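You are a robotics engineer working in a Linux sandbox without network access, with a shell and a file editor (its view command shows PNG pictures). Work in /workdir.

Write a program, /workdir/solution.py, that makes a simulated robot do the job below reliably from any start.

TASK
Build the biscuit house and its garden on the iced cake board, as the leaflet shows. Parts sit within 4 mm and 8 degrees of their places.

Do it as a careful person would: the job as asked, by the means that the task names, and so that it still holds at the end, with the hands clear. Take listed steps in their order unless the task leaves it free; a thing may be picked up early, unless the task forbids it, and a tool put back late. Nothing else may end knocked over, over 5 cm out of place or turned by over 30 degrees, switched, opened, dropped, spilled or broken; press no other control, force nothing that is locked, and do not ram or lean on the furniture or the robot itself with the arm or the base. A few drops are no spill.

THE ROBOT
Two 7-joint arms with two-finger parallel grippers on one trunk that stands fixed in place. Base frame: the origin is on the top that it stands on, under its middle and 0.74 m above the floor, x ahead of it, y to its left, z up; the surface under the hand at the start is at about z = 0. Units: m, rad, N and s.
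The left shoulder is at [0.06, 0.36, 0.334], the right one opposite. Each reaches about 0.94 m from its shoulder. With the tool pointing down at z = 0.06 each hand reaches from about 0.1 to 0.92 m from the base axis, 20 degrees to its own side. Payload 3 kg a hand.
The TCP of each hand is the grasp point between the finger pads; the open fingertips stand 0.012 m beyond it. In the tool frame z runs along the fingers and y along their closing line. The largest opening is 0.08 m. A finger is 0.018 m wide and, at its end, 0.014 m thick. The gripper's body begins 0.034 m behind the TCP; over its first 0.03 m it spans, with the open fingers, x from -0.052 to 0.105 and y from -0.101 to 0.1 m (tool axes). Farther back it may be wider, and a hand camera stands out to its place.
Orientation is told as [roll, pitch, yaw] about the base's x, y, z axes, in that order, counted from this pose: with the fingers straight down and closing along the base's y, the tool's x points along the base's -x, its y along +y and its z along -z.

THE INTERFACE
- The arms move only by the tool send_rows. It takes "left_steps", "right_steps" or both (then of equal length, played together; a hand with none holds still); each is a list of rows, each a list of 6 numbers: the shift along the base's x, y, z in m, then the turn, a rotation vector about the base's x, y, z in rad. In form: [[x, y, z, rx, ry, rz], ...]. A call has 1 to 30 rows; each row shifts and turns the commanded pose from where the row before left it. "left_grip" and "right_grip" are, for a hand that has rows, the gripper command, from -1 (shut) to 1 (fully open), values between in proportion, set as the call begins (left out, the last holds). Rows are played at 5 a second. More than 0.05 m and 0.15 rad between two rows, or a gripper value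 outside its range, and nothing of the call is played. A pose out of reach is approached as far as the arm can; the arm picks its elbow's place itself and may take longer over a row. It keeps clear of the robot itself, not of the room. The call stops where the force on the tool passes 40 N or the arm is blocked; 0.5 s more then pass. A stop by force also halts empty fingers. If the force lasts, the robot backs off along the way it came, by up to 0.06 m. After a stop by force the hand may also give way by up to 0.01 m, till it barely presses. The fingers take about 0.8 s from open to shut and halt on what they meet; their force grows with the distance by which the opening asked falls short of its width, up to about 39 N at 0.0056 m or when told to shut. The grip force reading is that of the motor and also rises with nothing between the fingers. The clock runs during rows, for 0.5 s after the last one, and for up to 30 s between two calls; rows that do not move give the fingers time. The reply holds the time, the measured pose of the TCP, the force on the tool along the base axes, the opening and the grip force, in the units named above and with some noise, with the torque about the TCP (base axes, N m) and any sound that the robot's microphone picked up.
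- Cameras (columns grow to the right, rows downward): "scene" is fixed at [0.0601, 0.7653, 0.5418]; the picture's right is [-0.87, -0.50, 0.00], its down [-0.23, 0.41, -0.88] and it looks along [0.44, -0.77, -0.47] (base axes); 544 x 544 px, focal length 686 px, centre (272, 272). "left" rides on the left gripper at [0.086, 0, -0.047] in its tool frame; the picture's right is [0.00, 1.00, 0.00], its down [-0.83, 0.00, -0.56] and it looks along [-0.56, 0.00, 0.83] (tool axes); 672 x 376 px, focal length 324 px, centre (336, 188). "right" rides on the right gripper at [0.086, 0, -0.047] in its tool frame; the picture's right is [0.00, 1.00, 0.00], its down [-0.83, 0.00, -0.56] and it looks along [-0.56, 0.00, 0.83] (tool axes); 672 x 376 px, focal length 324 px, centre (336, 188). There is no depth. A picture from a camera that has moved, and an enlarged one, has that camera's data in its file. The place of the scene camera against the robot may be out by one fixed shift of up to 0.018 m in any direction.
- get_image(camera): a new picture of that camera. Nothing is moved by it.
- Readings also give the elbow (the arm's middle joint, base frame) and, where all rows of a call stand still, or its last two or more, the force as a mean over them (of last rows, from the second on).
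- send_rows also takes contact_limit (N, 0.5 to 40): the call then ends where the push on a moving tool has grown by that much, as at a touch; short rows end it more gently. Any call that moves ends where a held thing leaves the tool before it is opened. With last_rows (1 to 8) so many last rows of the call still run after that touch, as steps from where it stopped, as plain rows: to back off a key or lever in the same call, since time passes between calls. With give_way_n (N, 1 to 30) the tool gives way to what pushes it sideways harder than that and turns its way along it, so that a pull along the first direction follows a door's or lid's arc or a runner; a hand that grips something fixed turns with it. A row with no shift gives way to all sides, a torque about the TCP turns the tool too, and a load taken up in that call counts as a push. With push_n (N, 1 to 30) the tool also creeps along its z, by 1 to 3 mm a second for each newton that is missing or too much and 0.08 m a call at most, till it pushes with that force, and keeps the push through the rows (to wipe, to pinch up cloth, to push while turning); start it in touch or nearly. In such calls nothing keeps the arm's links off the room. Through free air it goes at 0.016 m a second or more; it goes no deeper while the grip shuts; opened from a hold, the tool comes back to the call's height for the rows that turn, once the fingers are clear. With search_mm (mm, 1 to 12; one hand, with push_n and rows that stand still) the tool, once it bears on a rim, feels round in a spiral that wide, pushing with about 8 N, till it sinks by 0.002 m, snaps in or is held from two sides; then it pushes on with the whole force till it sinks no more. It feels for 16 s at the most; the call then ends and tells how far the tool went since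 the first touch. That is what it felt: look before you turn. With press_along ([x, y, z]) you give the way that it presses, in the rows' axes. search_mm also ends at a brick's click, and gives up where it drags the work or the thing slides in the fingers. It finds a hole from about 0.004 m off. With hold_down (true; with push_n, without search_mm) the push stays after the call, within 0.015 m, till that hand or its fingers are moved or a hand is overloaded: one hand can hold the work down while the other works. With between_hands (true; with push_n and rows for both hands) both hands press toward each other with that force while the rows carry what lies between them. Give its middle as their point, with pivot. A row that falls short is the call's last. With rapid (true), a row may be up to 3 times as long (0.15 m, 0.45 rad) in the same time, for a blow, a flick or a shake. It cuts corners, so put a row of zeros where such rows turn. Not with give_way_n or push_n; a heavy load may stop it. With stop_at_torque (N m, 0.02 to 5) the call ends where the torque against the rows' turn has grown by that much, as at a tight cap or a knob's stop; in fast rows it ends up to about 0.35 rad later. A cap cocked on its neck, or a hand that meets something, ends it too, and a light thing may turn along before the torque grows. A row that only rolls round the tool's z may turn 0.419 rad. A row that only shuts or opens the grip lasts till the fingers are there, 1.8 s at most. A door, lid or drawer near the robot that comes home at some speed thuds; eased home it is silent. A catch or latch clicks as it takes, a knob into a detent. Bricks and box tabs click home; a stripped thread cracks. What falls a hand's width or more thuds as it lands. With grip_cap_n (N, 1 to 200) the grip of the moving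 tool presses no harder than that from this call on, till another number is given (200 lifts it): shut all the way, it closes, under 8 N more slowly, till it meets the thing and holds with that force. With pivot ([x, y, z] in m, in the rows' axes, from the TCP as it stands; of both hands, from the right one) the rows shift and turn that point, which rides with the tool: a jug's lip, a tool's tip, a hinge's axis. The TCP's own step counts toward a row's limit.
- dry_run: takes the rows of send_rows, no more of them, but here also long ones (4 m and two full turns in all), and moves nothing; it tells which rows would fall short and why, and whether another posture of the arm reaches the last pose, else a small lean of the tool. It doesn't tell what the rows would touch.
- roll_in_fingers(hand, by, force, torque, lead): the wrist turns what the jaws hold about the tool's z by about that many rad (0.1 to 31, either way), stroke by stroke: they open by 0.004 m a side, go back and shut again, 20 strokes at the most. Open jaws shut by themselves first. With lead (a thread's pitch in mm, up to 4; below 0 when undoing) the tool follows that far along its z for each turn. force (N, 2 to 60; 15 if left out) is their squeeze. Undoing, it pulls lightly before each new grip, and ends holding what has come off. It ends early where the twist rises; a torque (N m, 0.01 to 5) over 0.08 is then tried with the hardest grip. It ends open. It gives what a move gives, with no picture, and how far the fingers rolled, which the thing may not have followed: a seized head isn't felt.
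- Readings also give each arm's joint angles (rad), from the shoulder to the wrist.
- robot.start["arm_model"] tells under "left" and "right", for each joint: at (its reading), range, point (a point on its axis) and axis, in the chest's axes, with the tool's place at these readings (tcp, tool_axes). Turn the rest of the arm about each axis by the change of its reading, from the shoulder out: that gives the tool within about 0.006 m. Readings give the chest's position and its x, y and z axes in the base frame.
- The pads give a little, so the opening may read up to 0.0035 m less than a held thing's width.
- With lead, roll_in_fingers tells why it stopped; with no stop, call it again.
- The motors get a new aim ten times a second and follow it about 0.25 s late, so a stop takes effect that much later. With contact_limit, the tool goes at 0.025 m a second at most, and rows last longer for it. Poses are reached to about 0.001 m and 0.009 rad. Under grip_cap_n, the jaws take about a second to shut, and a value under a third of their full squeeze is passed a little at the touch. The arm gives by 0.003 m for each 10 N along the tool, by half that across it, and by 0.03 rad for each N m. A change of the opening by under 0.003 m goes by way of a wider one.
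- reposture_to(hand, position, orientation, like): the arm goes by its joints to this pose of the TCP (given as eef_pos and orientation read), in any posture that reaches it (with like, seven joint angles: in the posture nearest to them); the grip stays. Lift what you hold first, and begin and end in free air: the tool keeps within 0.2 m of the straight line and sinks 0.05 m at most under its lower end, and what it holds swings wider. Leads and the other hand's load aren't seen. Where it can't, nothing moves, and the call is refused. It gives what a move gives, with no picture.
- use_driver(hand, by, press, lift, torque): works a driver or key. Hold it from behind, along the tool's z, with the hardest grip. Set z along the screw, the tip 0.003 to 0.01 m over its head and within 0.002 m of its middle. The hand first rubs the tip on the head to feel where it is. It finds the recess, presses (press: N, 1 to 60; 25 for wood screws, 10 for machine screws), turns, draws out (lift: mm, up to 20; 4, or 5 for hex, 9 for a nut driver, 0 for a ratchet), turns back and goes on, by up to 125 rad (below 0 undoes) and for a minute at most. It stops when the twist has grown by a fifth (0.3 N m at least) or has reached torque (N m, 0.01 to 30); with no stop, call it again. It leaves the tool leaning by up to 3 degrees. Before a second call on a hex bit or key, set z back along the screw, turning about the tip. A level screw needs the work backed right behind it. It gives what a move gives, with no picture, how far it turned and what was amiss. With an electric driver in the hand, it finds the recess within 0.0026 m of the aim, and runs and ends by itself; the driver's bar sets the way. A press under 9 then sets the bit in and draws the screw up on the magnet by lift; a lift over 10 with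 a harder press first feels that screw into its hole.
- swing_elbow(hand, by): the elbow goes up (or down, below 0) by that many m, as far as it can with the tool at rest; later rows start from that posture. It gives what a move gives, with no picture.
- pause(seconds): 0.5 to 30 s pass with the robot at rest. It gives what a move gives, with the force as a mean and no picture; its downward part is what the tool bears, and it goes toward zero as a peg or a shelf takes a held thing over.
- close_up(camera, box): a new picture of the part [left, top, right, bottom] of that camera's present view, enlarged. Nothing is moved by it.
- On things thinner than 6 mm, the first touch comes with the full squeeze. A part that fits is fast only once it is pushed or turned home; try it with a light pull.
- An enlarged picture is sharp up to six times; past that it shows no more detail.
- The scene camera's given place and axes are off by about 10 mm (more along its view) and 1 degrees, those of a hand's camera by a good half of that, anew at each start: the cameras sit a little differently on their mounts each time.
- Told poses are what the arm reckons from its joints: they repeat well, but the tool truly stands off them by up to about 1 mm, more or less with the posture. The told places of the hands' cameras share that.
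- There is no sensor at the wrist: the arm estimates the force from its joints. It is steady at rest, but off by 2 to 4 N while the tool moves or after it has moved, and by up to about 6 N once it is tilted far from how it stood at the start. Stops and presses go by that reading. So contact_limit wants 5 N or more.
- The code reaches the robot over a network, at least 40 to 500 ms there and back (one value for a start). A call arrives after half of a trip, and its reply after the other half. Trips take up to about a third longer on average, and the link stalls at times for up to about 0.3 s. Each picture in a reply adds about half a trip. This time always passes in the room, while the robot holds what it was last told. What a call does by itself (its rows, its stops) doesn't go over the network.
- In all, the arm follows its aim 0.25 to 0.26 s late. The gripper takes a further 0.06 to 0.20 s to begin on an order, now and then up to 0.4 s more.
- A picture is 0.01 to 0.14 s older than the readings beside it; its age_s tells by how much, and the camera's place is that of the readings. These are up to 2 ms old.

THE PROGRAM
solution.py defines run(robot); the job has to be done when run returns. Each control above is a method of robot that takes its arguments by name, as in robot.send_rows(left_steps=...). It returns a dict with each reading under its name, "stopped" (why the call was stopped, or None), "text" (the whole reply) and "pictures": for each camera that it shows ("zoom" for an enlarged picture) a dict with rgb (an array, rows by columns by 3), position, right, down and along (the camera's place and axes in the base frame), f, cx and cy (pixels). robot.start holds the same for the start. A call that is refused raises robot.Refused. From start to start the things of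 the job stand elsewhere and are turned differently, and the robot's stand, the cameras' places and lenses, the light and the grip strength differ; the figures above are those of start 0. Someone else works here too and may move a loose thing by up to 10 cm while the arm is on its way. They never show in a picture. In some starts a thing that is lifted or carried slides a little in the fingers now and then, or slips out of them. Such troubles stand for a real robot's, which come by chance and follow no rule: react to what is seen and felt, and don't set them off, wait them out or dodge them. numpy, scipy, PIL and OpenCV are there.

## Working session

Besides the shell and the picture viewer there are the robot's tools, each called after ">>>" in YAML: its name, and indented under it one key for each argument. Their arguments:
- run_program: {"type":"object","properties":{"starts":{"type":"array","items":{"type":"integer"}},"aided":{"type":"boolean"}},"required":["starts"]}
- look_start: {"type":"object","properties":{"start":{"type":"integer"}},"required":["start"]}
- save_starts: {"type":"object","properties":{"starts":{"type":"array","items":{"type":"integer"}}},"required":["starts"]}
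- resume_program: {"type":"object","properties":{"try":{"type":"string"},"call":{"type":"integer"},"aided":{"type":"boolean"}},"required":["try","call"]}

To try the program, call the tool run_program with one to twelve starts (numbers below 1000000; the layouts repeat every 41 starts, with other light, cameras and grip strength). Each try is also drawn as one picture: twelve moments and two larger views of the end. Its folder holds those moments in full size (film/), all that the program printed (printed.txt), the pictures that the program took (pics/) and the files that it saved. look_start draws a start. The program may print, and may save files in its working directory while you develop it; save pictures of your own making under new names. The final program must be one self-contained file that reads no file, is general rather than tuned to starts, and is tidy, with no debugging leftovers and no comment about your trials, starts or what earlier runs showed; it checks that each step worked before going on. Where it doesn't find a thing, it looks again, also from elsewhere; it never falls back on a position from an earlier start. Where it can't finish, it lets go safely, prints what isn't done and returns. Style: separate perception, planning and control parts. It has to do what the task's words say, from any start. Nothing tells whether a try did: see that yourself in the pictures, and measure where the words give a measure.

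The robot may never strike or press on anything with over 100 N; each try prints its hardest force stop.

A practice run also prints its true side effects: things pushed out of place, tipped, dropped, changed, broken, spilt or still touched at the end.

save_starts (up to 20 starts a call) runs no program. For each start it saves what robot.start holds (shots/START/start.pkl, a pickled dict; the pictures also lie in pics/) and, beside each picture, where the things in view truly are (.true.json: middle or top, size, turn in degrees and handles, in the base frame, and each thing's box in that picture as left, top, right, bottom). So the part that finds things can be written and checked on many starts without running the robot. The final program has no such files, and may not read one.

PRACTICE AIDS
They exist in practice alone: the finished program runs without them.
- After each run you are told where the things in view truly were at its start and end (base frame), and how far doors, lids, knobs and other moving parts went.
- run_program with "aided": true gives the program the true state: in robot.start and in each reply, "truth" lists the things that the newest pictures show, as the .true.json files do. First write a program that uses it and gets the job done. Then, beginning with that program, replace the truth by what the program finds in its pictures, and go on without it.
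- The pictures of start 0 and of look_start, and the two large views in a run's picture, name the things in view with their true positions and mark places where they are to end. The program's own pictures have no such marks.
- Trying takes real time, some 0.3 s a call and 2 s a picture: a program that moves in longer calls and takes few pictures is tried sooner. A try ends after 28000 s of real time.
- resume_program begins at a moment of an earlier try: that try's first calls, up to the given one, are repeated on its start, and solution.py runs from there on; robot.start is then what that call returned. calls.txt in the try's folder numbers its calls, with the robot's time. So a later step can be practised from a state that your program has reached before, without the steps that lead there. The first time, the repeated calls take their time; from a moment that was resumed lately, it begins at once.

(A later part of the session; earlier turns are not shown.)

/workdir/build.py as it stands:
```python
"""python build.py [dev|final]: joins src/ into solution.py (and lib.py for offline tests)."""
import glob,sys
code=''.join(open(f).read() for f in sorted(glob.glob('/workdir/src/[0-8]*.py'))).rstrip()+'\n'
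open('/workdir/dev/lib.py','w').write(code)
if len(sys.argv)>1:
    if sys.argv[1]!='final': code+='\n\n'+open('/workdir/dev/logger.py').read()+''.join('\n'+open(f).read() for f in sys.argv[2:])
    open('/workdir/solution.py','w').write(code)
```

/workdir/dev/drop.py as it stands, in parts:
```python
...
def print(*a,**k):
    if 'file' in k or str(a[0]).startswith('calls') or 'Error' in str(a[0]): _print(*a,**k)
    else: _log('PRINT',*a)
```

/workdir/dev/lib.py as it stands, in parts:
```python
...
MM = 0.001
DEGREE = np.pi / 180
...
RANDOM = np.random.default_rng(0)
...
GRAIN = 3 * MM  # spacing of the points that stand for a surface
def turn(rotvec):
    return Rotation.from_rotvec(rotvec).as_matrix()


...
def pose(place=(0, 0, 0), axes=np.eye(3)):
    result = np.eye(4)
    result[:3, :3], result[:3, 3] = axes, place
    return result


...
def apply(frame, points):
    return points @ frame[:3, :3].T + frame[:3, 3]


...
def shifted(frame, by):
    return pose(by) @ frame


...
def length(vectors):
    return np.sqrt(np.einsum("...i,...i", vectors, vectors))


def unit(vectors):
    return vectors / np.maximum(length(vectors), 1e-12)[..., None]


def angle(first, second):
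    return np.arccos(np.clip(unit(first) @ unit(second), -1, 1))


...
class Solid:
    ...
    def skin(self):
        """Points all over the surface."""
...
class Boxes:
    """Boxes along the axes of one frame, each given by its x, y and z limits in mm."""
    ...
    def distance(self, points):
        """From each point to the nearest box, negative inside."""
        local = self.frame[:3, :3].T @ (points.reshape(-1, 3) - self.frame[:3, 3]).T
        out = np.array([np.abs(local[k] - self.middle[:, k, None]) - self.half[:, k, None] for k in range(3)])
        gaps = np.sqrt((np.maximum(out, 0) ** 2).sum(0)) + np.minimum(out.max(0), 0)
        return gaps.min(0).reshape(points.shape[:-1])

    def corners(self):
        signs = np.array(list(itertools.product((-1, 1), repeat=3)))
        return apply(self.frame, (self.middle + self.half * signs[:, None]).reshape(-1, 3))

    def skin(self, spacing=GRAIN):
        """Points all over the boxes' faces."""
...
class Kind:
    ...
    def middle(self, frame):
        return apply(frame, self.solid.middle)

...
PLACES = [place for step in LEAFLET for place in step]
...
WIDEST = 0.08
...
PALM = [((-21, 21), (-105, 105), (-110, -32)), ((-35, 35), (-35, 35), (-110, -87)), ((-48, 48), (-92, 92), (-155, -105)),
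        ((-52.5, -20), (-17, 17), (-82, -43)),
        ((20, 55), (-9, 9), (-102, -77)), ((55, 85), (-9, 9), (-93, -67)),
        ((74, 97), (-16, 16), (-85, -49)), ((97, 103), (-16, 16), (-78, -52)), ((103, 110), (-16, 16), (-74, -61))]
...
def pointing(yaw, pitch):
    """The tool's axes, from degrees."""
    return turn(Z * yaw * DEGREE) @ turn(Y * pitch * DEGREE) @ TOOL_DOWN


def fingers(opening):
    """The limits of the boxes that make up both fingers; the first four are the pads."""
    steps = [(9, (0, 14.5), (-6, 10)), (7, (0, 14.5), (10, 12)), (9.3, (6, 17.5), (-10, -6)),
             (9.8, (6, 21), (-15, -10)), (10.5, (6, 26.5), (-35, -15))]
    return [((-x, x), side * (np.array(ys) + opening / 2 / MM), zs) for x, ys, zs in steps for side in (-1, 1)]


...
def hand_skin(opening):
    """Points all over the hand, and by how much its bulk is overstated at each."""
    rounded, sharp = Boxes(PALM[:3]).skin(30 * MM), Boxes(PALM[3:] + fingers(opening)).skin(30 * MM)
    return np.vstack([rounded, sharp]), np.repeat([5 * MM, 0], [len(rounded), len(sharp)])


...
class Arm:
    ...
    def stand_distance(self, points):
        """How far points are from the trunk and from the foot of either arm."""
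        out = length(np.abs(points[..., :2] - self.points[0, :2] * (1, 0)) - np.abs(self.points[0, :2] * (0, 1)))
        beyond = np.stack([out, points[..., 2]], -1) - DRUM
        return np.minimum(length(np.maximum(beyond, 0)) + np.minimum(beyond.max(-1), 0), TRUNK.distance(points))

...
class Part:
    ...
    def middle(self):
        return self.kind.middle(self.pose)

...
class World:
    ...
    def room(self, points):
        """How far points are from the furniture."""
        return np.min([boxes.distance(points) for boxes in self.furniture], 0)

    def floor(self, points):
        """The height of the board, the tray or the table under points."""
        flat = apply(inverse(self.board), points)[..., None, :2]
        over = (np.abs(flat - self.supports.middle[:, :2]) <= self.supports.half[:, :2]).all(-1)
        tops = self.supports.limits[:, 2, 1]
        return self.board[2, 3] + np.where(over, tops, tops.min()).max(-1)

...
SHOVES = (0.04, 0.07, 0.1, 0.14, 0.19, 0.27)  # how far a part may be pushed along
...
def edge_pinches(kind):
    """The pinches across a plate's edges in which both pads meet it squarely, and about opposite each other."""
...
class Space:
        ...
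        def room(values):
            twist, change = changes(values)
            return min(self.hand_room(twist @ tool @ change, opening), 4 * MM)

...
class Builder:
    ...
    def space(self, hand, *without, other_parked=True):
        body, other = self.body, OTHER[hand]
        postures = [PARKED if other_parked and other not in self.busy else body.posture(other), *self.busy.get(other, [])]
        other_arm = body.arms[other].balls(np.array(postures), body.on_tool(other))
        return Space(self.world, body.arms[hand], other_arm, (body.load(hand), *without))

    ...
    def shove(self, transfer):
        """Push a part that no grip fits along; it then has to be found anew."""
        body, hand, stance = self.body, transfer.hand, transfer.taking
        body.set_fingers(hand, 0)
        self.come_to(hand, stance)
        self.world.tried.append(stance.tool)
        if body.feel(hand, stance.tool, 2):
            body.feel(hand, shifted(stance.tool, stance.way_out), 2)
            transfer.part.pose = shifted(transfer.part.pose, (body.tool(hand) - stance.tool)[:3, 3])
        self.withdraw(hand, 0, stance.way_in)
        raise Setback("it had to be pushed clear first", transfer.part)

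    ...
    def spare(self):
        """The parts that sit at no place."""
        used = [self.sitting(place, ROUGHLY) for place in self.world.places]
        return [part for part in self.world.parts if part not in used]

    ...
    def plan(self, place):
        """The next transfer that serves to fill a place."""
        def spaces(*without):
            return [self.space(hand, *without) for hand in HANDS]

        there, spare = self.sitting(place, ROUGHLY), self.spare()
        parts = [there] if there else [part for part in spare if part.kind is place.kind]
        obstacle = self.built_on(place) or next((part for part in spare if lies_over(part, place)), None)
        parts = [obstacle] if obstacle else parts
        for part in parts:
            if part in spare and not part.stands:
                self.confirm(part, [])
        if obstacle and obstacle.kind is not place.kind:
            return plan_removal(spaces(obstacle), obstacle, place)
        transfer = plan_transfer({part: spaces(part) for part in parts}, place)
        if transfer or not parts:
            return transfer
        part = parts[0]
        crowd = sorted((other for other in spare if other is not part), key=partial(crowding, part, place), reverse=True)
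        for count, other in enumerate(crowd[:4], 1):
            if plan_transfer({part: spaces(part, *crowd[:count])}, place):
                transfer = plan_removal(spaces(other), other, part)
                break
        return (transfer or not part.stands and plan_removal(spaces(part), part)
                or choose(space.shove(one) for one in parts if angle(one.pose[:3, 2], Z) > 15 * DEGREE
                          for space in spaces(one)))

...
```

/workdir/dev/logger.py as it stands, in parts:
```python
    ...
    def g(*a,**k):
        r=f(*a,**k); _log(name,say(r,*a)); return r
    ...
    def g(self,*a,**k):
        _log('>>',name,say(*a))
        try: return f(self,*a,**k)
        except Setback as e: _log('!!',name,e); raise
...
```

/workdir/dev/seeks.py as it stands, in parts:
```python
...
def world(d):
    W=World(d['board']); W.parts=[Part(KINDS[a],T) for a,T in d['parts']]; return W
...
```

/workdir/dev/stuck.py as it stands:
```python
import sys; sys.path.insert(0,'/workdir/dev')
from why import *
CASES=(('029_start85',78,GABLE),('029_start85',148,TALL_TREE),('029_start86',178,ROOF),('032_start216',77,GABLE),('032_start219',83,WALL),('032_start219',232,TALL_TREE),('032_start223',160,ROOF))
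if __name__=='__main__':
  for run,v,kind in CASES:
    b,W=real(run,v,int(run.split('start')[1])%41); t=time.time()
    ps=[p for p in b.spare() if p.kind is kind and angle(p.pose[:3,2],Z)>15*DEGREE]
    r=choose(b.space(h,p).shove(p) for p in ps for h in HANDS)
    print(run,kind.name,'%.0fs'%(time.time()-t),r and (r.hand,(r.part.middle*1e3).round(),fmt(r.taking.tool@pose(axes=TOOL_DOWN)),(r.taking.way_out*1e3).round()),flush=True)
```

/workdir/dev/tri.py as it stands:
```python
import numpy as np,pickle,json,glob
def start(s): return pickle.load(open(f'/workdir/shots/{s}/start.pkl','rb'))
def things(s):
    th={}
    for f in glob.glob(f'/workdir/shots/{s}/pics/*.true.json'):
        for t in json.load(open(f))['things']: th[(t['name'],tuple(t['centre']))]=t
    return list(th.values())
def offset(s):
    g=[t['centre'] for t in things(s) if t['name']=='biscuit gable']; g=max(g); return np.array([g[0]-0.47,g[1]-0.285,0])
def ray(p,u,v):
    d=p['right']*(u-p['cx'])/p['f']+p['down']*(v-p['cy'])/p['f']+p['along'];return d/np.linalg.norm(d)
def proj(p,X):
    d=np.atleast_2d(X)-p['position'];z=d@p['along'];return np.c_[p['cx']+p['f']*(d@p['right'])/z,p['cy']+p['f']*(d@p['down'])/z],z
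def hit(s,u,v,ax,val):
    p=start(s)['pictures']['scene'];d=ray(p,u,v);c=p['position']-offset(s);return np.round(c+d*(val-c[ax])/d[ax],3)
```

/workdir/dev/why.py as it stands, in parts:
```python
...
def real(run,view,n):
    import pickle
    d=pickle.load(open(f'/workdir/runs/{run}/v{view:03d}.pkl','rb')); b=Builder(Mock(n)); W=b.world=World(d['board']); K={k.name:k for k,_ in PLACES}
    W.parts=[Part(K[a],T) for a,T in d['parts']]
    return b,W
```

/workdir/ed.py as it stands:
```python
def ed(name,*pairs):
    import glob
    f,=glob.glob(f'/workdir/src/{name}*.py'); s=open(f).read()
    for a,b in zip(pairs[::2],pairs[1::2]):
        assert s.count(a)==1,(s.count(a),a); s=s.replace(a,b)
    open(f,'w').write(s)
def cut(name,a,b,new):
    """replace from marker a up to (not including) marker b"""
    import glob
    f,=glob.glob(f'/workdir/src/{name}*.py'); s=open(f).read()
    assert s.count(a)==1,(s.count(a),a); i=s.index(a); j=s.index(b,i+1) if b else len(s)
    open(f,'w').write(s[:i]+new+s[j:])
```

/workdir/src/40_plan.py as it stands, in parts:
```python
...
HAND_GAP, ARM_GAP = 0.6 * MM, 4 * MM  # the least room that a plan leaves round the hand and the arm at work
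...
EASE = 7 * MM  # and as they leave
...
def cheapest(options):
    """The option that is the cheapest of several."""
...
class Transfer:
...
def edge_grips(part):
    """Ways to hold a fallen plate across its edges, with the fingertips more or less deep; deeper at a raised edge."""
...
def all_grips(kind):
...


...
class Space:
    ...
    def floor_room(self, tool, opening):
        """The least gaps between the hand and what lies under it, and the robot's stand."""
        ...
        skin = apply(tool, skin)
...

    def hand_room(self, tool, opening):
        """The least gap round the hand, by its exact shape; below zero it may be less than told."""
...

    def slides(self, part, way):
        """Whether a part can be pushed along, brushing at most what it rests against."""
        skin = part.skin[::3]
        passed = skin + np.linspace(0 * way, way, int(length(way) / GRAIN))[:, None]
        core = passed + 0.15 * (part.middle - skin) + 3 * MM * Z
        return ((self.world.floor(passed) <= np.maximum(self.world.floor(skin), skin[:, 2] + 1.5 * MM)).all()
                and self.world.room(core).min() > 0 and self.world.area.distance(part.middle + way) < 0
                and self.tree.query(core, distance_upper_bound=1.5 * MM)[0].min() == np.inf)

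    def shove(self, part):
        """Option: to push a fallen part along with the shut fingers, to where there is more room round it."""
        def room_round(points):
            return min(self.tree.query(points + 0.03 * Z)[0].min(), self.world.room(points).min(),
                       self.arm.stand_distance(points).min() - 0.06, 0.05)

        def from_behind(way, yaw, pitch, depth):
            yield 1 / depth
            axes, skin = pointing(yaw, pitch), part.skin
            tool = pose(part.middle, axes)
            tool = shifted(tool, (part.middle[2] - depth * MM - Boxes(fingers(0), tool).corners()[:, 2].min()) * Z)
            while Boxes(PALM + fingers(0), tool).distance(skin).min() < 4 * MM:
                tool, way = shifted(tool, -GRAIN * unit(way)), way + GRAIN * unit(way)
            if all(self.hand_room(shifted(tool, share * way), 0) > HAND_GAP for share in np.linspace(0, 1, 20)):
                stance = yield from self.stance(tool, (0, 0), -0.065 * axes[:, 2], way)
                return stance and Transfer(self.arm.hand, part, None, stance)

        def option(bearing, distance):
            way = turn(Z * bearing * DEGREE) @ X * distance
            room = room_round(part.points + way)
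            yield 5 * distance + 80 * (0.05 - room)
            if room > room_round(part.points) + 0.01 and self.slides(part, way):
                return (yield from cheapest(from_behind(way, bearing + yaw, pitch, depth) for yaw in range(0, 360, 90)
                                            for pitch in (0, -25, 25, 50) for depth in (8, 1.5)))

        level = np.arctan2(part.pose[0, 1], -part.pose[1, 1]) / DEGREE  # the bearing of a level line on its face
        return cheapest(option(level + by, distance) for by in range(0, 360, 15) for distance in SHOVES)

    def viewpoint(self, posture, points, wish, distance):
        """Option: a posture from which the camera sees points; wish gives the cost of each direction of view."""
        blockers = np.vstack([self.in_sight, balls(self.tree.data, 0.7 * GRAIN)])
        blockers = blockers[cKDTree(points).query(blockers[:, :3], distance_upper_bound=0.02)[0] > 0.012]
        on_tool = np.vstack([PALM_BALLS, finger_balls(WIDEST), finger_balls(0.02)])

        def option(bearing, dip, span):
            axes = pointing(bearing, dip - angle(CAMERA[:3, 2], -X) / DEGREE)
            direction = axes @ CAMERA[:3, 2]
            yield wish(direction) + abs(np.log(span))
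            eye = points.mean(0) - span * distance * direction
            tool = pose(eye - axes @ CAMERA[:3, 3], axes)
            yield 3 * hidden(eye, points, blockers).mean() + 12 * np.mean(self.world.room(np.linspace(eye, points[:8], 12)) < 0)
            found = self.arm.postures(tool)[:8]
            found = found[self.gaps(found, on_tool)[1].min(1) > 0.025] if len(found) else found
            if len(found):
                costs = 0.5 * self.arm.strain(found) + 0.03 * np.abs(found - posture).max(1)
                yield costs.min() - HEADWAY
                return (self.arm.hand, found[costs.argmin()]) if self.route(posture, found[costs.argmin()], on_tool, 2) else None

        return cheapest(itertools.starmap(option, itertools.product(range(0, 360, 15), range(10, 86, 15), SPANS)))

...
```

```bash
cd /workdir; cat > /tmp/t.py <<'E'
import sys; sys.path.insert(0,'/workdir/dev')
from stuck import *
for run,v,kind in CASES:
    b,W=real(run,v,int(run.split('start')[1])%41)
    p=max([p for p in b.spare() if p.kind is kind],key=lambda p:angle(p.pose[:3,2],Z)); s=b.space('left',p)
    rr=lambda P:(np.array([s.tree.query(P+.03*Z)[0].min(),W.room(P).min(),s.arm.stand_distance(P).min()-.06])*1e3).round().astype(int)
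    print(run,kind.name,(p.middle*1e3).round(),rr(p.points))
    level=np.arctan2(p.pose[0,1],-p.pose[1,1])
    for by in (0,np.pi):
        d=turn(Z*(level+by))@X; out=[]
        for L in SHOVES:
            way=d*L; skin=p.skin[::3]; passed=skin+np.linspace(0*way,way,int(L/GRAIN))[:,None]; core=passed+.15*(p.middle-skin)+3*MM*Z
            out.append('%s%s'%(rr(p.points+way),''.join(c for c,bad in zip('FRAC',[not (W.floor(passed)<=np.maximum(W.floor(skin),skin[:,2]+1.5*MM)).all(),W.room(core).min()<=0,W.area.distance(p.middle+way)>=0,s.tree.query(core)[0].min()<1.5*MM]) if bad)))
        print('  ',d.round(1),' '.join(out))
E
python /tmp/t.py
```

```text
029_start85 gable [445. 269.  61.] [ 19  53 209]
   [0. 1. 0.] [ 17  53 201] [ 23  27 198] [ 26  18 198] [ 28  15 201] [ 59  14 211] [129  13 239]A
   [-0. -1.  0.] [ 26  54 219] [ 27  54 228]F [ 17  55 239]F [  1  56 253]FC [  1  56 275]FC [  2  58 286]FC
029_start85 tall tree half [ 435. -110.   36.] [ 13 103 241]
   [1. 0. 0.] [ 20  80 276]C [ 43  68 302]C [ 65  58 329]C [ 72  41 365]C [ 95  25 411]C [159 -43 486]RAC
   [-1. -0.  0.] [  1 131 208]C [  1 155 184]C [  1 180 161]C [  4 216 132]C [ 26 262  85]C [ 64 338  10]C
029_start86 roof [165.  17.   2.] [ 41 320  -2]
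   [-0.5 -0.8  0. ] [ 63 342 -24] [ 79 359 -39] [ 82 375 -55] [ 83 397 -75] [104 427 -54] [144 382 -80]A
   [0.5 0.8 0. ] [ 19 298  20]F [  4 282  37]F [  2 265  53]F [  1 243  54]F [  3 216  48]F [  9 172  63]F
032_start216 gable [436.  45.  54.] [ 16  53 271]
   [0. 1. 0.] [ 18  52 264] [ 22  46 251] [ 27  23 237] [ 27  15 220] [ 46  15 202] [120  14 182]A
   [-0. -1.  0.] [ 20  53 271]F [ 17  53 271]F [  1  53 271]FC [  3  53 260]FC [  2  53 237]FC [  2  53 201]FC
032_start219 wall [264. 281.  34.] [ 10 211  16]
   [ 0. -1.  0.] [ 10 226  27] [ 10 233  39]F [ 10 233  55]FC [ 23 233  80]FC [ 23 233 108]FC [ 23 233 108]FC
   [-0.  1.  0.] [ 10 201  14] [ 10 200  13] [ 10 200  14] [ 14 200  13] [ 61 200  20] [141 200  55]A
032_start219 tall tree half [512. -40.   8.] [ 47  -1 345]
   [-0.1  1.   0. ] [ 33  -3 347]FR [ 24  -3 344]FR [ 17  -1 341]FR [ 20   3 327]FR [ 20   8 300]FR [  1  15 263]FRC
   [ 0.1 -1.   0. ] [ 54  12 327] [ 68  40 315] [ 52  70 306] [ 30 110 295] [ 33 130 287] [ 39 122 285]
032_start223 roof [523. 143.  28.] [ 28  -2 297]
   [-0. -1.  0.] [ 38  -2 311]F [ 36  -2 324]F [ 35  -2 338]F [ 34  -2 359]F [ 34  -1 336]F [ 25  27 302]F
   [0. 1. 0.] [ 24  -2 286] [ 24  -2 279] [ 24  -3 275] [ 24  -3 273] [ 24  -3 273] [ 25 -35 274]R
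```

```bash
cd /workdir; cat > /tmp/e.py <<'E'
from ed import *
cut('40','    def slides(self','    def viewpoint(self','''    def slides(self, part, way):
        """Whether a part can be pushed along, brushing at most what it rests against."""
        skin = part.skin[::3]
        core = skin + 0.15 * (part.middle - skin) + 3 * MM * Z
        passed = core + np.outer(np.arange(0, length(way) + 0.012, GRAIN), unit(way))[:, None]
        return ((self.world.floor(passed) <= np.maximum(self.world.floor(core), skin[:, 2] + 1.5 * MM)).all()
                and self.world.room(passed).min() > 0 and self.world.area.distance(part.middle + way) < 0
                and self.tree.query(passed, distance_upper_bound=1.5 * MM)[0].min() == np.inf)

    def shove(self, part):
        """Option: to push a fallen part along with the shut fingers, to where many grips would fit."""
        tools = [part.pose @ grip.tool for grip in (*all_grips(part.kind), *(edge_grips(part) if part.kind.is_plate else ()))]
        tools = RANDOM.permutation([tool for tool in tools if self.floor_room(tool, WIDEST / 2)[0] > 0])[:40]

        def from_behind(way, axes, depth, beside):
            yield 1 / depth + abs(beside) / 10
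            tool, skin = pose(part.middle + beside * MM * np.cross(Z, unit(way)), axes), part.skin
            tool = shifted(tool, (part.middle[2] - depth * MM - Boxes(fingers(0), tool).corners()[:, 2].min()) * Z)
            while Boxes(PALM + fingers(0), tool).distance(skin).min() < 4 * MM:
                tool, way = shifted(tool, -GRAIN * unit(way)), way + GRAIN * unit(way)
            if all(self.hand_room(shifted(tool, share * way), 0) > HAND_GAP for share in np.linspace(0, 1, 20)):
                stance = yield from self.stance(tool, (0, 0), -0.065 * axes[:, 2], way)
                return stance and Transfer(self.arm.hand, part, None, stance)

        def option(bearing, distance):
            way = turn(Z * bearing * DEGREE) @ X * distance
            yield 5 * distance
            if self.slides(part, way):
                fitting = sum(self.hand_room(shifted(part.pose @ grip.tool, way), grip.width + EASE) > 0 for grip in samples)
                if fitting:
                    yield 6 * (1 - fitting / len(samples))
                    return (yield from cheapest(from_behind(way, pointing(bearing + yaw, pitch), depth, beside)
                                                for yaw in range(0, 360, 90) for pitch in (0, -25, 25, 50)
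                                                for depth in (8, 1.5) for beside in (0, -10, 10)))

        level = np.arctan2(part.pose[0, 1], -part.pose[1, 1]) / DEGREE  # the bearing of a level line on its face
        return cheapest(option(level + by, distance) for by in range(0, 360, 15) for distance in SHOVES)

''')
ed('40','''        tools = [part.pose @ grip.tool for grip in (*all_grips(part.kind), *(edge_grips(part) if part.kind.is_plate else ()))]
        tools = RANDOM.permutation([tool for tool in tools if self.floor_room(tool, WIDEST / 2)[0] > 0])[:40]
''','''        samples = RANDOM.permutation([grip for grip in (*edge_grips(part), *all_grips(part.kind))
                                      if self.floor_room(part.pose @ grip.tool, grip.width + EASE)[0] > 0])[:80]
''','push a fallen part along','push a fallen plate along')
ed('60','''for one in parts if angle(one.pose[:3, 2], Z) > 15 * DEGREE
                          for space in spaces(one)))''','''for one in parts for space in spaces(one)
                          if one.kind.is_plate and angle(one.pose[:3, 2], Z) > 15 * DEGREE))''','Push a part that no grip fits along','Push along a plate that no grip fits')
E
python - < /tmp/e.py; grep -c "def viewpoint" src/40_plan.py; python build.py; python dev/stuck.py
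```

```text
1
029_start85 gable 9s ('left', array([445., 269.,  61.]), '[443.4 142.7  65. ] [ 0.   0.  -0.9]', array([  5., 316.,   0.]))
029_start85 tall tree half 18s ('right', array([ 435., -110.,   36.]), '[373.3 -78.6  46.3] [ 0.   0.  62.8]', array([186., -95.,   0.]))
029_start86 roof 4s None
032_start216 gable 9s ('left', array([436.,  45.,  54.]), '[436.2 -41.7  57.9] [ 0.   0.  -0.1]', array([  0., 277.,   0.]))
032_start219 wall 19s ('left', array([264., 281.,  34.]), '[264.2 197.   38.5] [   0.     0.  -179.8]', array([ -1., 274.,   0.]))
032_start219 tall tree half 12s None
032_start223 roof 4s None
```

```bash
cd /workdir; cat > /tmp/t.py <<'E'
import sys; sys.path.insert(0,'/workdir/dev')
from stuck import *
for run,v,kind in [CASES[i] for i in (2,5,6)]:
    b,W=real(run,v,int(run.split('start')[1])%41)
    p=max([p for p in b.spare() if p.kind is kind],key=lambda p:angle(p.pose[:3,2],Z)); s=b.space('left',p)
    G=[g for g in (*edge_grips(p),*all_grips(kind)) if s.floor_room(p.pose@g.tool,g.width+EASE)[0]>0]
    print(run,kind.name,(p.middle*1e3).round(),len(G)); G=RANDOM.permutation(G)[:80]
    level=np.arctan2(p.pose[0,1],-p.pose[1,1])
    for by in range(0,360,15):
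        d=turn(Z*(level+by*DEGREE))@X
        out=[sum(s.hand_room(shifted(p.pose@g.tool,d*L),g.width+EASE)>0 for g in G) for L in SHOVES if s.slides(p,d*L)]
        if out: print('  ',d.round(2)[:2],np.array(out))
E
python /tmp/t.py
```

```text
029_start86 roof [165.  17.   2.] 0
   [-0.55 -0.84] [0 0 0 0 0]
   [-0.32 -0.95] [0 0 0 0 0 0]
   [-0.06 -1.  ] [0 0 0 0 0 0]
   [ 0.2  -0.98] [0 0]
   [0.32 0.95] [0]
   [0.06 1.  ] [0 0 0 0 0 0]
   [-0.2   0.98] [0 0 0 0 0 0]
   [-0.45  0.89] [0 0 0 0 0 0]
   [-0.66  0.75] [0 0 0 0 0]
   [-0.84  0.55] [0 0 0 0]
   [-0.95  0.32] [0 0 0 0]
   [-1.    0.06] [0 0 0 0]
   [-0.98 -0.2 ] [0 0 0 0]
   [-0.89 -0.45] [0 0 0 0]
   [-0.75 -0.66] [0 0 0 0]
032_start219 tall tree half [512. -40.   8.] 17
   [ 0.1  -0.99] [ 4 14 16 14 14 10]
   [ 0.36 -0.93] [ 3 12  8  8  0  0]
032_start223 roof [523. 143.  28.] 0
   [-0. -1.] [0 0 0 0 0 0]
   [0. 1.] [0 0 0 0 0]
```

```bash
cd /workdir; cat > /tmp/t.py <<'E'
import sys; sys.path.insert(0,'/workdir/dev')
from stuck import *
print({k.name:len(edge_pinches(k)) for k in {k for k,_ in PLACES if k.is_plate}})
for run,v,kind in [CASES[i] for i in (2,6)]:
    b,W=real(run,v,int(run.split('start')[1])%41)
    p=max([p for p in b.spare() if p.kind is kind],key=lambda p:angle(p.pose[:3,2],Z)); s=b.space('left',p)
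    print(fmt(p.pose),W.floor(p.middle)); G=list(edge_grips(p)); print(len(G),sorted(round(s.floor_room(p.pose@g.tool,g.width+EASE)[0]*1e3,1) for g in G)[-5:])
E
python /tmp/t.py; grep roof /tmp/f1.txt /tmp/f2.txt | cut -c1-150; grep -n "def settle" -A22 src/30_see.py; grep -n "def fit_resting" -A22 src/30_see.py
```

```text
{'fence': 34, 'wall': 53, 'gable': 4, 'tall tree half': 24, 'door': 39, 'roof': 22, 'short tree half': 36}
[130.1  18.    2.2] [89.9  0.1 87.6] -0.0001235971651674557
704 [np.float64(-1.8), np.float64(-1.8), np.float64(-1.8), np.float64(-1.6), np.float64(-1.6)]
[547.9 142.7  52.1] [134.4  -0.3 -90. ] 9.614260239836775e-05
396 [np.float64(-8.5), np.float64(-8.5), np.float64(-8.5), np.float64(-8.4), np.float64(-8.4)]
/tmp/f1.txt:6 20 L6 roof [-12 187   2] up [0. 1. 0.] 21s r[-27  12  35];
/tmp/f1.txt:6 21 L11 roof [ 38 238   0] up [0. 1. 0.] 16s l[-21   6  35];
/tmp/f1.txt:6 22 L34 roof [ 52 256   0] up [0. 1. 0.] 16s r[ 3 12 35];
/tmp/f1.txt:6 23 L27 roof [-26 224   2] up [-0.  1. -0.] 13s r[-3 11 35];
/tmp/f1.txt:3 24 L9 gable [ 41 170   2] up [-0.1  1.   0.1] 36s r[ 0  0 61] >roof; l[57  8 30]H;
/tmp/f1.txt:6 24 L13 roof [ 44 227   0] up [-0.   1.   0.1] 14s l[-3  9 35];
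/tmp/f2.txt:6 25 L37 roof [ 44 176   4] up [0.  0.9 0.3] 58s r[-8 16 35];
/tmp/f2.txt:6 26 L2 roof [ -3 311   0] up [0. 1. 0.] 22s r[27 11 35];
/tmp/f2.txt:6 27 L21 roof [ 24 136  35] up [ 0.   0.1 -1. ] 2s r[65  0 33];
486:def fit_resting(kind, guess, views, world, cloud):
487-    """Fit a loose part: flat on what is under it, unless a tilted pose is clearly better."""
488-    if kind.is_plate:
489-        return fit_fallen(kind, guess, views, cloud)
490-    middle, corners = kind.middle(guess), kind.solid.vertices - kind.solid.middle
491-    leeway, fits = slack((5, 5, 0.3), (0.3, 0.3, 40 if kind.is_round else 12)), []
492-    for axes in ways_to_lie(kind, guess):
493-        drop = middle[2] + (corners @ axes[2]).min() - world.floor(middle)
494-        fits.append(fit_outline(kind, pose(middle - axes @ kind.solid.middle - drop * Z, axes), leeway, views, cloud))
495-    fits.sort(key=lambda fit: fit.roughness)
496-    tilted = min((fit_outline(kind, start, slack(5, 15), views, cloud, (7, 5, 3, 2, 1.5))
497-                  for start in [guess] + [fit.pose for fit in fits[:3]]), key=lambda fit: fit.roughness)
498-    return tilted if not fits or tilted.roughness < fits[0].roughness - 0.1 else fits[0]
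499-
500-
501-def nearest_views(views, point, count=6):
502-    """The views that have a point in them, the most detailed first."""
503-    showing = [view for view in views if view.shows(point[None], np.zeros((0, 3)))[0]]
504-    return sorted(showing, key=lambda view: view.project(point)[1])[:count]
505-
506-
507-def search(kind, views, world):
508-    """Find one more part of a kind anywhere in the views; gives a Fit or None."""
```

```bash
cd /workdir; cat > /tmp/e.py <<'E'
from ed import *
ed('40','''        samples = RANDOM.permutation([grip for grip in (*edge_grips(part), *all_grips(part.kind))
                                      if self.floor_room(part.pose @ grip.tool, grip.width + EASE)[0] > 0])[:80]
''','''        floor = self.world.floor(part.points).min()
        samples = RANDOM.permutation([grip for grip in (*edge_grips(part), *all_grips(part.kind))
                                      if apply(part.pose @ grip.tool, hand_skin(grip.width)[0])[:, 2].min() > floor])[:80]
''','''            yield 1 / depth + abs(beside) / 10
''','','''                tool, way = shifted(tool, -GRAIN * unit(way)), way + GRAIN * unit(way)
''','''                tool, way = shifted(tool, -GRAIN * unit(way)), way + GRAIN * unit(way)
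            yield 1 / depth + abs(beside) / 10 + 30 * max(0, length(tool[:3, 3] - part.middle) - part.kind.radius)
''')
E
python - < /tmp/e.py; python build.py; python dev/stuck.py
```

```text
029_start85 gable 17s ('left', array([445., 269.,  61.]), '[444.  181.7  66.8] [ 0.  25.  -0.9]', array([  4., 277.,   0.]))
029_start85 tall tree half 45s ('left', array([ 435., -110.,   36.]), '[460.8 -81.2  46.3] [  0.    0.  -42.2]', array([-73., -81.,   0.]))
029_start86 roof 100s ('right', array([165.,  17.,   2.]), '[183.3 -71.6  14.6] [ 0.  25.  11.6]', array([-46., 225.,   0.]))
032_start216 gable 12s ('left', array([436.,  45.,  54.]), '[436.2 -41.7  57.9] [ 0.   0.  -0.1]', array([  0., 277.,   0.]))
032_start219 wall 18s ('left', array([264., 281.,  34.]), '[264.2 197.   38.5] [   0.     0.  -179.8]', array([ -1., 274.,   0.]))
032_start219 tall tree half 12s None
032_start223 roof 3s None
```

```bash
cd /workdir; cat > /tmp/t.py <<'E'
import sys; sys.path.insert(0,'/workdir/dev')
from stuck import *
for run,v,kind in [CASES[i] for i in (6,)]:
    b,W=real(run,v,int(run.split('start')[1])%41)
    p=max([p for p in b.spare() if p.kind is kind],key=lambda p:angle(p.pose[:3,2],Z)); s=b.space('left',p)
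    G=[g for g in (*edge_grips(p),*all_grips(kind)) if apply(p.pose @ g.tool, hand_skin(g.width)[0])[:, 2].min()>0]; print(len(G), sorted(round(1e3*apply(p.pose @ g.tool, hand_skin(g.width)[0])[:, 2].min()) for g in all_grips(kind))[-8:])
    for L in (.19,.27,.33): print(sorted(round(1e3*s.hand_room(shifted(p.pose@g.tool,-L*Y),g.width+EASE)) for g in G)[-8:])
E
python /tmp/t.py; cat dev/logger.py | head -60; cat dev/mock.py | head -30
```

```text
0 [-14, -14, -12, -12, -11, -11, -7, -7]
[]
[]
[]
# ---- development logger ----
np.set_printoptions(suppress=True,linewidth=200)
import pickle as _pk, time as _tm, traceback as _tb
def _fmt(T): return '%s %s'%((T[:3,3]*1e3).round(1),Rotation.from_matrix(T[:3,:3]).as_euler('xyz',degrees=True).round(1))
def _ff(f): return 'None' if f is None else '%s sup %.2f n %d rough %.2f doubt %.2f'%(_fmt(f.pose),f.support,f.count,f.roughness,f.doubt*1e3)
_S=dict(n=0,calls=0,truth={},builder=None); _LOG=open('log.txt','w')
def _log(*a): print('[%d %.0fs cpu%.0f m%d]'%(_S['calls'],_S.get('clock',0),_tm.process_time(),_rss()),*a,file=_LOG,flush=True)
_call0=Body._call
def _call1(self,control,**a):
    _S['calls']+=1
    try: r=_call0(self,control,**a)
    except self.robot.Refused as e: _S['calls']-=1; _log('REFUSED',e,a.get('hand') and self.posture(a['hand']),np.round(a.get('like',0),2)); raise
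    _S['clock']=self.readings['clock']; _S['lasttruth']=r.get('truth')
    h=a.get('hand') or ('left' if 'left_steps' in a else 'right')
    odd={k:v for k,v in r.items() if not k.startswith(('left_','right_','chest')) and k not in ('clock','text','pictures','truth','taken') and v is not None and 'allow a turn' not in k}
    if control=='reposture_to':
        _log('  repost',h,np.round(a['like'],2),'dq %.2f'%np.abs(self.posture(h)-a['like']).max(),((self.tool(h)[:3,3]-a['position'])*1e3).round(1),'w',self.opening(h),odd or '')
    elif control=='send_rows':
        rows=np.array(a[h+'_steps'])
        _log('  rows',h,len(rows),(rows.sum(0)*1e3).round(1),{k:round(v,2) for k,v in a.items() if 'steps' not in k},'->',r[h+'_eef_pos'],r[h+'_orientation'],'F',r[h+'_ft_force'],'w',self.opening(h),r[h+'_finger_force'],odd or '')
    return r
Body._call=_call1
_view0=View.__init__
def _view1(self,picture,lens,q,rb):
    _view0(self,picture,lens,q,rb); self.n=_S['n']; _S['n']+=1; b=_S['builder']
    hand=[h for h in HANDS if b.body.lenses[h] is lens][0]
    p=dict(picture); p['rgb']=cv2.imencode('.png',np.asarray(p['rgb'],'u1'))[1]
    w=b.world
    _pk.dump(dict(picture=p,hand=hand,balls=rb.astype('f4'),mount=lens.mount,offsets=lens.arm.offsets,gains=lens.gains,truth=_S.get('lasttruth'),call=_S['calls'],q=b.body.posture(hand),
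        board=w and w.board,parts=w and [(q.kind.name,q.pose) for q in w.parts]),open('v%03d.pkl'%self.n,'wb'))
    _log('  view',self.n,hand,'f %.0f'%self.focal,'eye',self.eye.round(3),'along',self.frame[:3,2].round(2))
View.__init__=_view1
_b0=Builder.__init__
def _b1(self,robot): _S['builder']=self; _b0(self,robot)
Builder.__init__=_b1
def _wrap(name,say):
    f=globals()[name]
    def g(*a,**k):
        r=f(*a,**k); _log(name,say(r,*a)); return r
    globals()[name]=g
_wrap('see_board',lambda r,*a:_ff(r))
_wrap('calibrate',lambda r,s:_fmt(r)+''.join('\n     %s %s %s'%(h,_fmt(l.mount),(l.arm.offsets*1e3).round(1)) for h,l in _S['builder'].body.lenses.items()))
_wrap('search',lambda r,k,v,*a:'%s %s'%(k.name,_ff(r)))
def _saytrack(r,k,g,l,v,c,*a):
    _pk.dump(dict(kind=k.name,guess=g,leeway=l,views=[(x.n,None) for x in v],cloud=c.astype('f4'),result=r.pose),open('t%03d_%s.pkl'%(_S['calls'],k.name.split()[0]),'wb'))
    return '%s %s %s moved %s'%(k.name,[x.n for x in v],_ff(r),_fmt(inverse(g)@r.pose))
_wrap('track',_saytrack)
_wrap('fit_resting',lambda r,k,*a:'%s %s'%(k.name,_ff(r)))
def _eul(T): return Rotation.from_matrix(T[:3,:3]@TOOL_DOWN).as_euler('xyz',degrees=True).round()
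def _meth(name,say):
    f=getattr(Builder,name)
    def g(self,*a,**k):
        _log('>>',name,say(*a))
        try: return f(self,*a,**k)
        except Setback as e: _log('!!',name,e); raise
    setattr(Builder,name,g)
_meth('advance',lambda p:'%s %d'%(p[0].kind.name,len(p)))
_meth('come_to',lambda h,s:'%s %s %s goal %s'%(h,(s.tool[:3,3]*1e3).round(1),_eul(s.tool),s.goal is not None and _fmt(s.goal)))
_meth('take',lambda t:'%s %s grip %s tool %s q %s'%(t.hand,_fmt(t.part.pose),(t.grip.tool[:3,3]*1e3).round(),_eul(t.taking.tool),t.taking.postures[1].round(1)))
"""Kinematic stand-in for the robot."""
import sys; sys.path.insert(0,'/workdir/dev')
from viz import *
import tri
class Mock:
    class Refused(Exception): pass
    def __init__(s,n):
        s.start=tri.start(n); s.arms={h:Arm(s.start,h) for h in HANDS}; s.q={h:s.arms[h].zero.copy() for h in HANDS}; s.w={h:.08 for h in HANDS}; s.n=0
    def out(s):
        o={'stopped':None}; s.n+=1
        for h in HANDS:
            T=s.arms[h].tool(s.q[h]); o[h+'_eef_pos']=T[:3,3]; o[h+'_orientation']=Rotation.from_matrix(T[:3,:3]@TOOL_DOWN).as_euler('xyz'); o[h+'_joint angles']=s.q[h]; o[h+'_gripper_width']=s.w[h]
        return o
    def reposture_to(s,hand,position,orientation,like): s.q[hand]=np.array(like); return s.out()
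    def send_rows(s,**a):
        for h in HANDS:
            if h+'_grip' in a: s.w[h]=max(0.006,(a[h+'_grip']+1)*.04)
            for r in a.get(h+'_steps',[]):
                T=s.arms[h].tool(s.q[h]); s.q[h]=s.arms[h].approach(s.q[h][None],pose(T[:3,3]+r[:3],turn(r[3:])@T[:3,:3]))[0][0]
        return s.out()
def true_world(n):
    o=tri.offset(n); W=World(pose(o+[0.355,-0.005,0.0226]))
    for kind,xs,ys in ((WALL,(240,286),(285,)),(ROOF,(332,378),(285,)),(GABLE,(424,470),(285,)),(FENCE,(360,),(-240,-345)),(SHORT_TREE,(415,),(-240,-345)),(TALL_TREE,(470,),(-240,-345)),(DOOR,(305,),(-240,))):
        for x in xs:
            for y in ys: W.parts.append(Part(kind,shifted(spot(x,y,10,90),o)))
    for t in tri.things(n):
        for k in (CHIMNEY,ORANGE,PURPLE,YELLOW):
            if k.name in t['name']:
                R=turn(Z*t['yaw']*DEGREE)@turn(X*t['tilt']*DEGREE); T=pose(np.array(t['centre'])-R@k.solid.middle,R); T[2,3]-=(apply(T,k.skin)[:,2]-W.floor(apply(T,k.skin))).min()*(t['tilt']>0); W.parts.append(Part(k,T))
    return W
```

```bash
cd /workdir && ls && wc -l src/* && diff -r /tmp/src_v032 src
```

```text
build.py
dev
ed.py
lg.sh
ls_truth.py
mont.py
pics
pk.py
runs
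shots
solution.py
src
start0
   216 src/00_head.py
   193 src/10_kit.py
   155 src/20_robot.py
   585 src/30_see.py
   546 src/40_plan.py
   136 src/50_body.py
   442 src/60_task.py
  2273 total
diff -r /tmp/src_v032/40_plan.py src/40_plan.py
15a16
> SHOVES = (0.04, 0.07, 0.1, 0.14, 0.19, 0.27)  # how far a part may be pushed along
73c74
<     grip: Grip
---
>     grip: Grip  # without one, the part is pushed along the stance's way out
360a362,400
> 
>     def slides(self, part, way):
>         """Whether a part can be pushed along, brushing at most what it rests against."""
>         skin = part.skin[::3]
>         core = skin + 0.15 * (part.middle - skin) + 3 * MM * Z
>         passed = core + np.outer(np.arange(0, length(way) + 0.012, GRAIN), unit(way))[:, None]
>         return ((self.world.floor(passed) <= np.maximum(self.world.floor(core), skin[:, 2] + 1.5 * MM)).all()
>                 and self.world.room(passed).min() > 0 and self.world.area.distance(part.middle + way) < 0
>                 and self.tree.query(passed, distance_upper_bound=1.5 * MM)[0].min() == np.inf)
> 
>     def shove(self, part):
>         """Option: to push a fallen plate along with the shut fingers, to where many grips would fit."""
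>         floor = self.world.floor(part.points).min()
>         samples = RANDOM.permutation([grip for grip in (*edge_grips(part), *all_grips(part.kind))
>                                       if apply(part.pose @ grip.tool, hand_skin(grip.width)[0])[:, 2].min() > floor])[:80]
> 
>         def from_behind(way, axes, depth, beside):
>             tool, skin = pose(part.middle + beside * MM * np.cross(Z, unit(way)), axes), part.skin
>             tool = shifted(tool, (part.middle[2] - depth * MM - Boxes(fingers(0), tool).corners()[:, 2].min()) * Z)
>             while Boxes(PALM + fingers(0), tool).distance(skin).min() < 4 * MM:
>                 tool, way = shifted(tool, -GRAIN * unit(way)), way + GRAIN * unit(way)
>             yield 1 / depth + abs(beside) / 10 + 30 * max(0, length(tool[:3, 3] - part.middle) - part.kind.radius)
>             if all(self.hand_room(shifted(tool, share * way), 0) > HAND_GAP for share in np.linspace(0, 1, 20)):
>                 stance = yield from self.stance(tool, (0, 0), -0.065 * axes[:, 2], way)
>                 return stance and Transfer(self.arm.hand, part, None, stance)
> 
>         def option(bearing, distance):
>             way = turn(Z * bearing * DEGREE) @ X * distance
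>             yield 5 * distance
>             if self.slides(part, way):
>                 fitting = sum(self.hand_room(shifted(part.pose @ grip.tool, way), grip.width + EASE) > 0 for grip in samples)
>                 if fitting:
>                     yield 6 * (1 - fitting / len(samples))
>                     return (yield from cheapest(from_behind(way, pointing(bearing + yaw, pitch), depth, beside)
>                                                 for yaw in range(0, 360, 90) for pitch in (0, -25, 25, 50)
>                                                 for depth in (8, 1.5) for beside in (0, -10, 10)))
> 
>         level = np.arctan2(part.pose[0, 1], -part.pose[1, 1]) / DEGREE  # the bearing of a level line on its face
>         return cheapest(option(level + by, distance) for by in range(0, 360, 15) for distance in SHOVES)
diff -r /tmp/src_v032/60_task.py src/60_task.py
58,59c58,59
<     def travel(self, hand, posture):
<         """Bring an arm to a posture by a free route."""
---
>     def follow_route(self, hand, posture):
>         """Bring an arm to a posture by a free route; tells whether there was one."""
62c62
<             return
---
>             return True
64,68c64,72
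<         for _ in range(3):
<             route = space.route(body.posture(hand), posture, on_tool)
<             if route and all(body.swing(hand, body.posture(hand), stop) for stop in route):
<                 return
<         raise Setback(f"there is no free route for the {hand} arm")
---
>         routes = (space.route(body.posture(hand), posture, on_tool) for _ in range(3))
>         return any(route and all(body.swing(hand, body.posture(hand), stop) for stop in route) for route in routes)
> 
>     def travel(self, hand, posture):
>         """Bring an arm to a posture; if the other one is in the way and free to go, park that first."""
>         other = OTHER[hand]
>         if not (self.follow_route(hand, posture)
>                 or other not in self.busy and self.follow_route(other, PARKED) and self.follow_route(hand, posture)):
>             raise Setback(f"there is no free route for the {hand} arm")
226a231,242
>     def shove(self, transfer):
>         """Push along a plate that no grip fits; it then has to be found anew."""
>         body, hand, stance = self.body, transfer.hand, transfer.taking
>         body.set_fingers(hand, 0)
>         self.come_to(hand, stance)
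>         self.world.tried.append(stance.tool)
>         if body.feel(hand, stance.tool, 2):
>             body.feel(hand, shifted(stance.tool, stance.way_out), 2)
>             transfer.part.pose = shifted(transfer.part.pose, (body.tool(hand) - stance.tool)[:3, 3])
>         self.withdraw(hand, 0, stance.way_in)
>         raise Setback("it had to be pushed clear first", transfer.part)
> 
360c376,378
<         return transfer or not part.stands and plan_removal(spaces(part), part)
---
>         return (transfer or not part.stands and plan_removal(spaces(part), part)
>                 or choose(space.shove(one) for one in parts for space in spaces(one)
>                           if one.kind.is_plate and angle(one.pose[:3, 2], Z) > 15 * DEGREE))
375a394,395
>             if not self.transfer.grip:
>                 self.shove(self.transfer)
```

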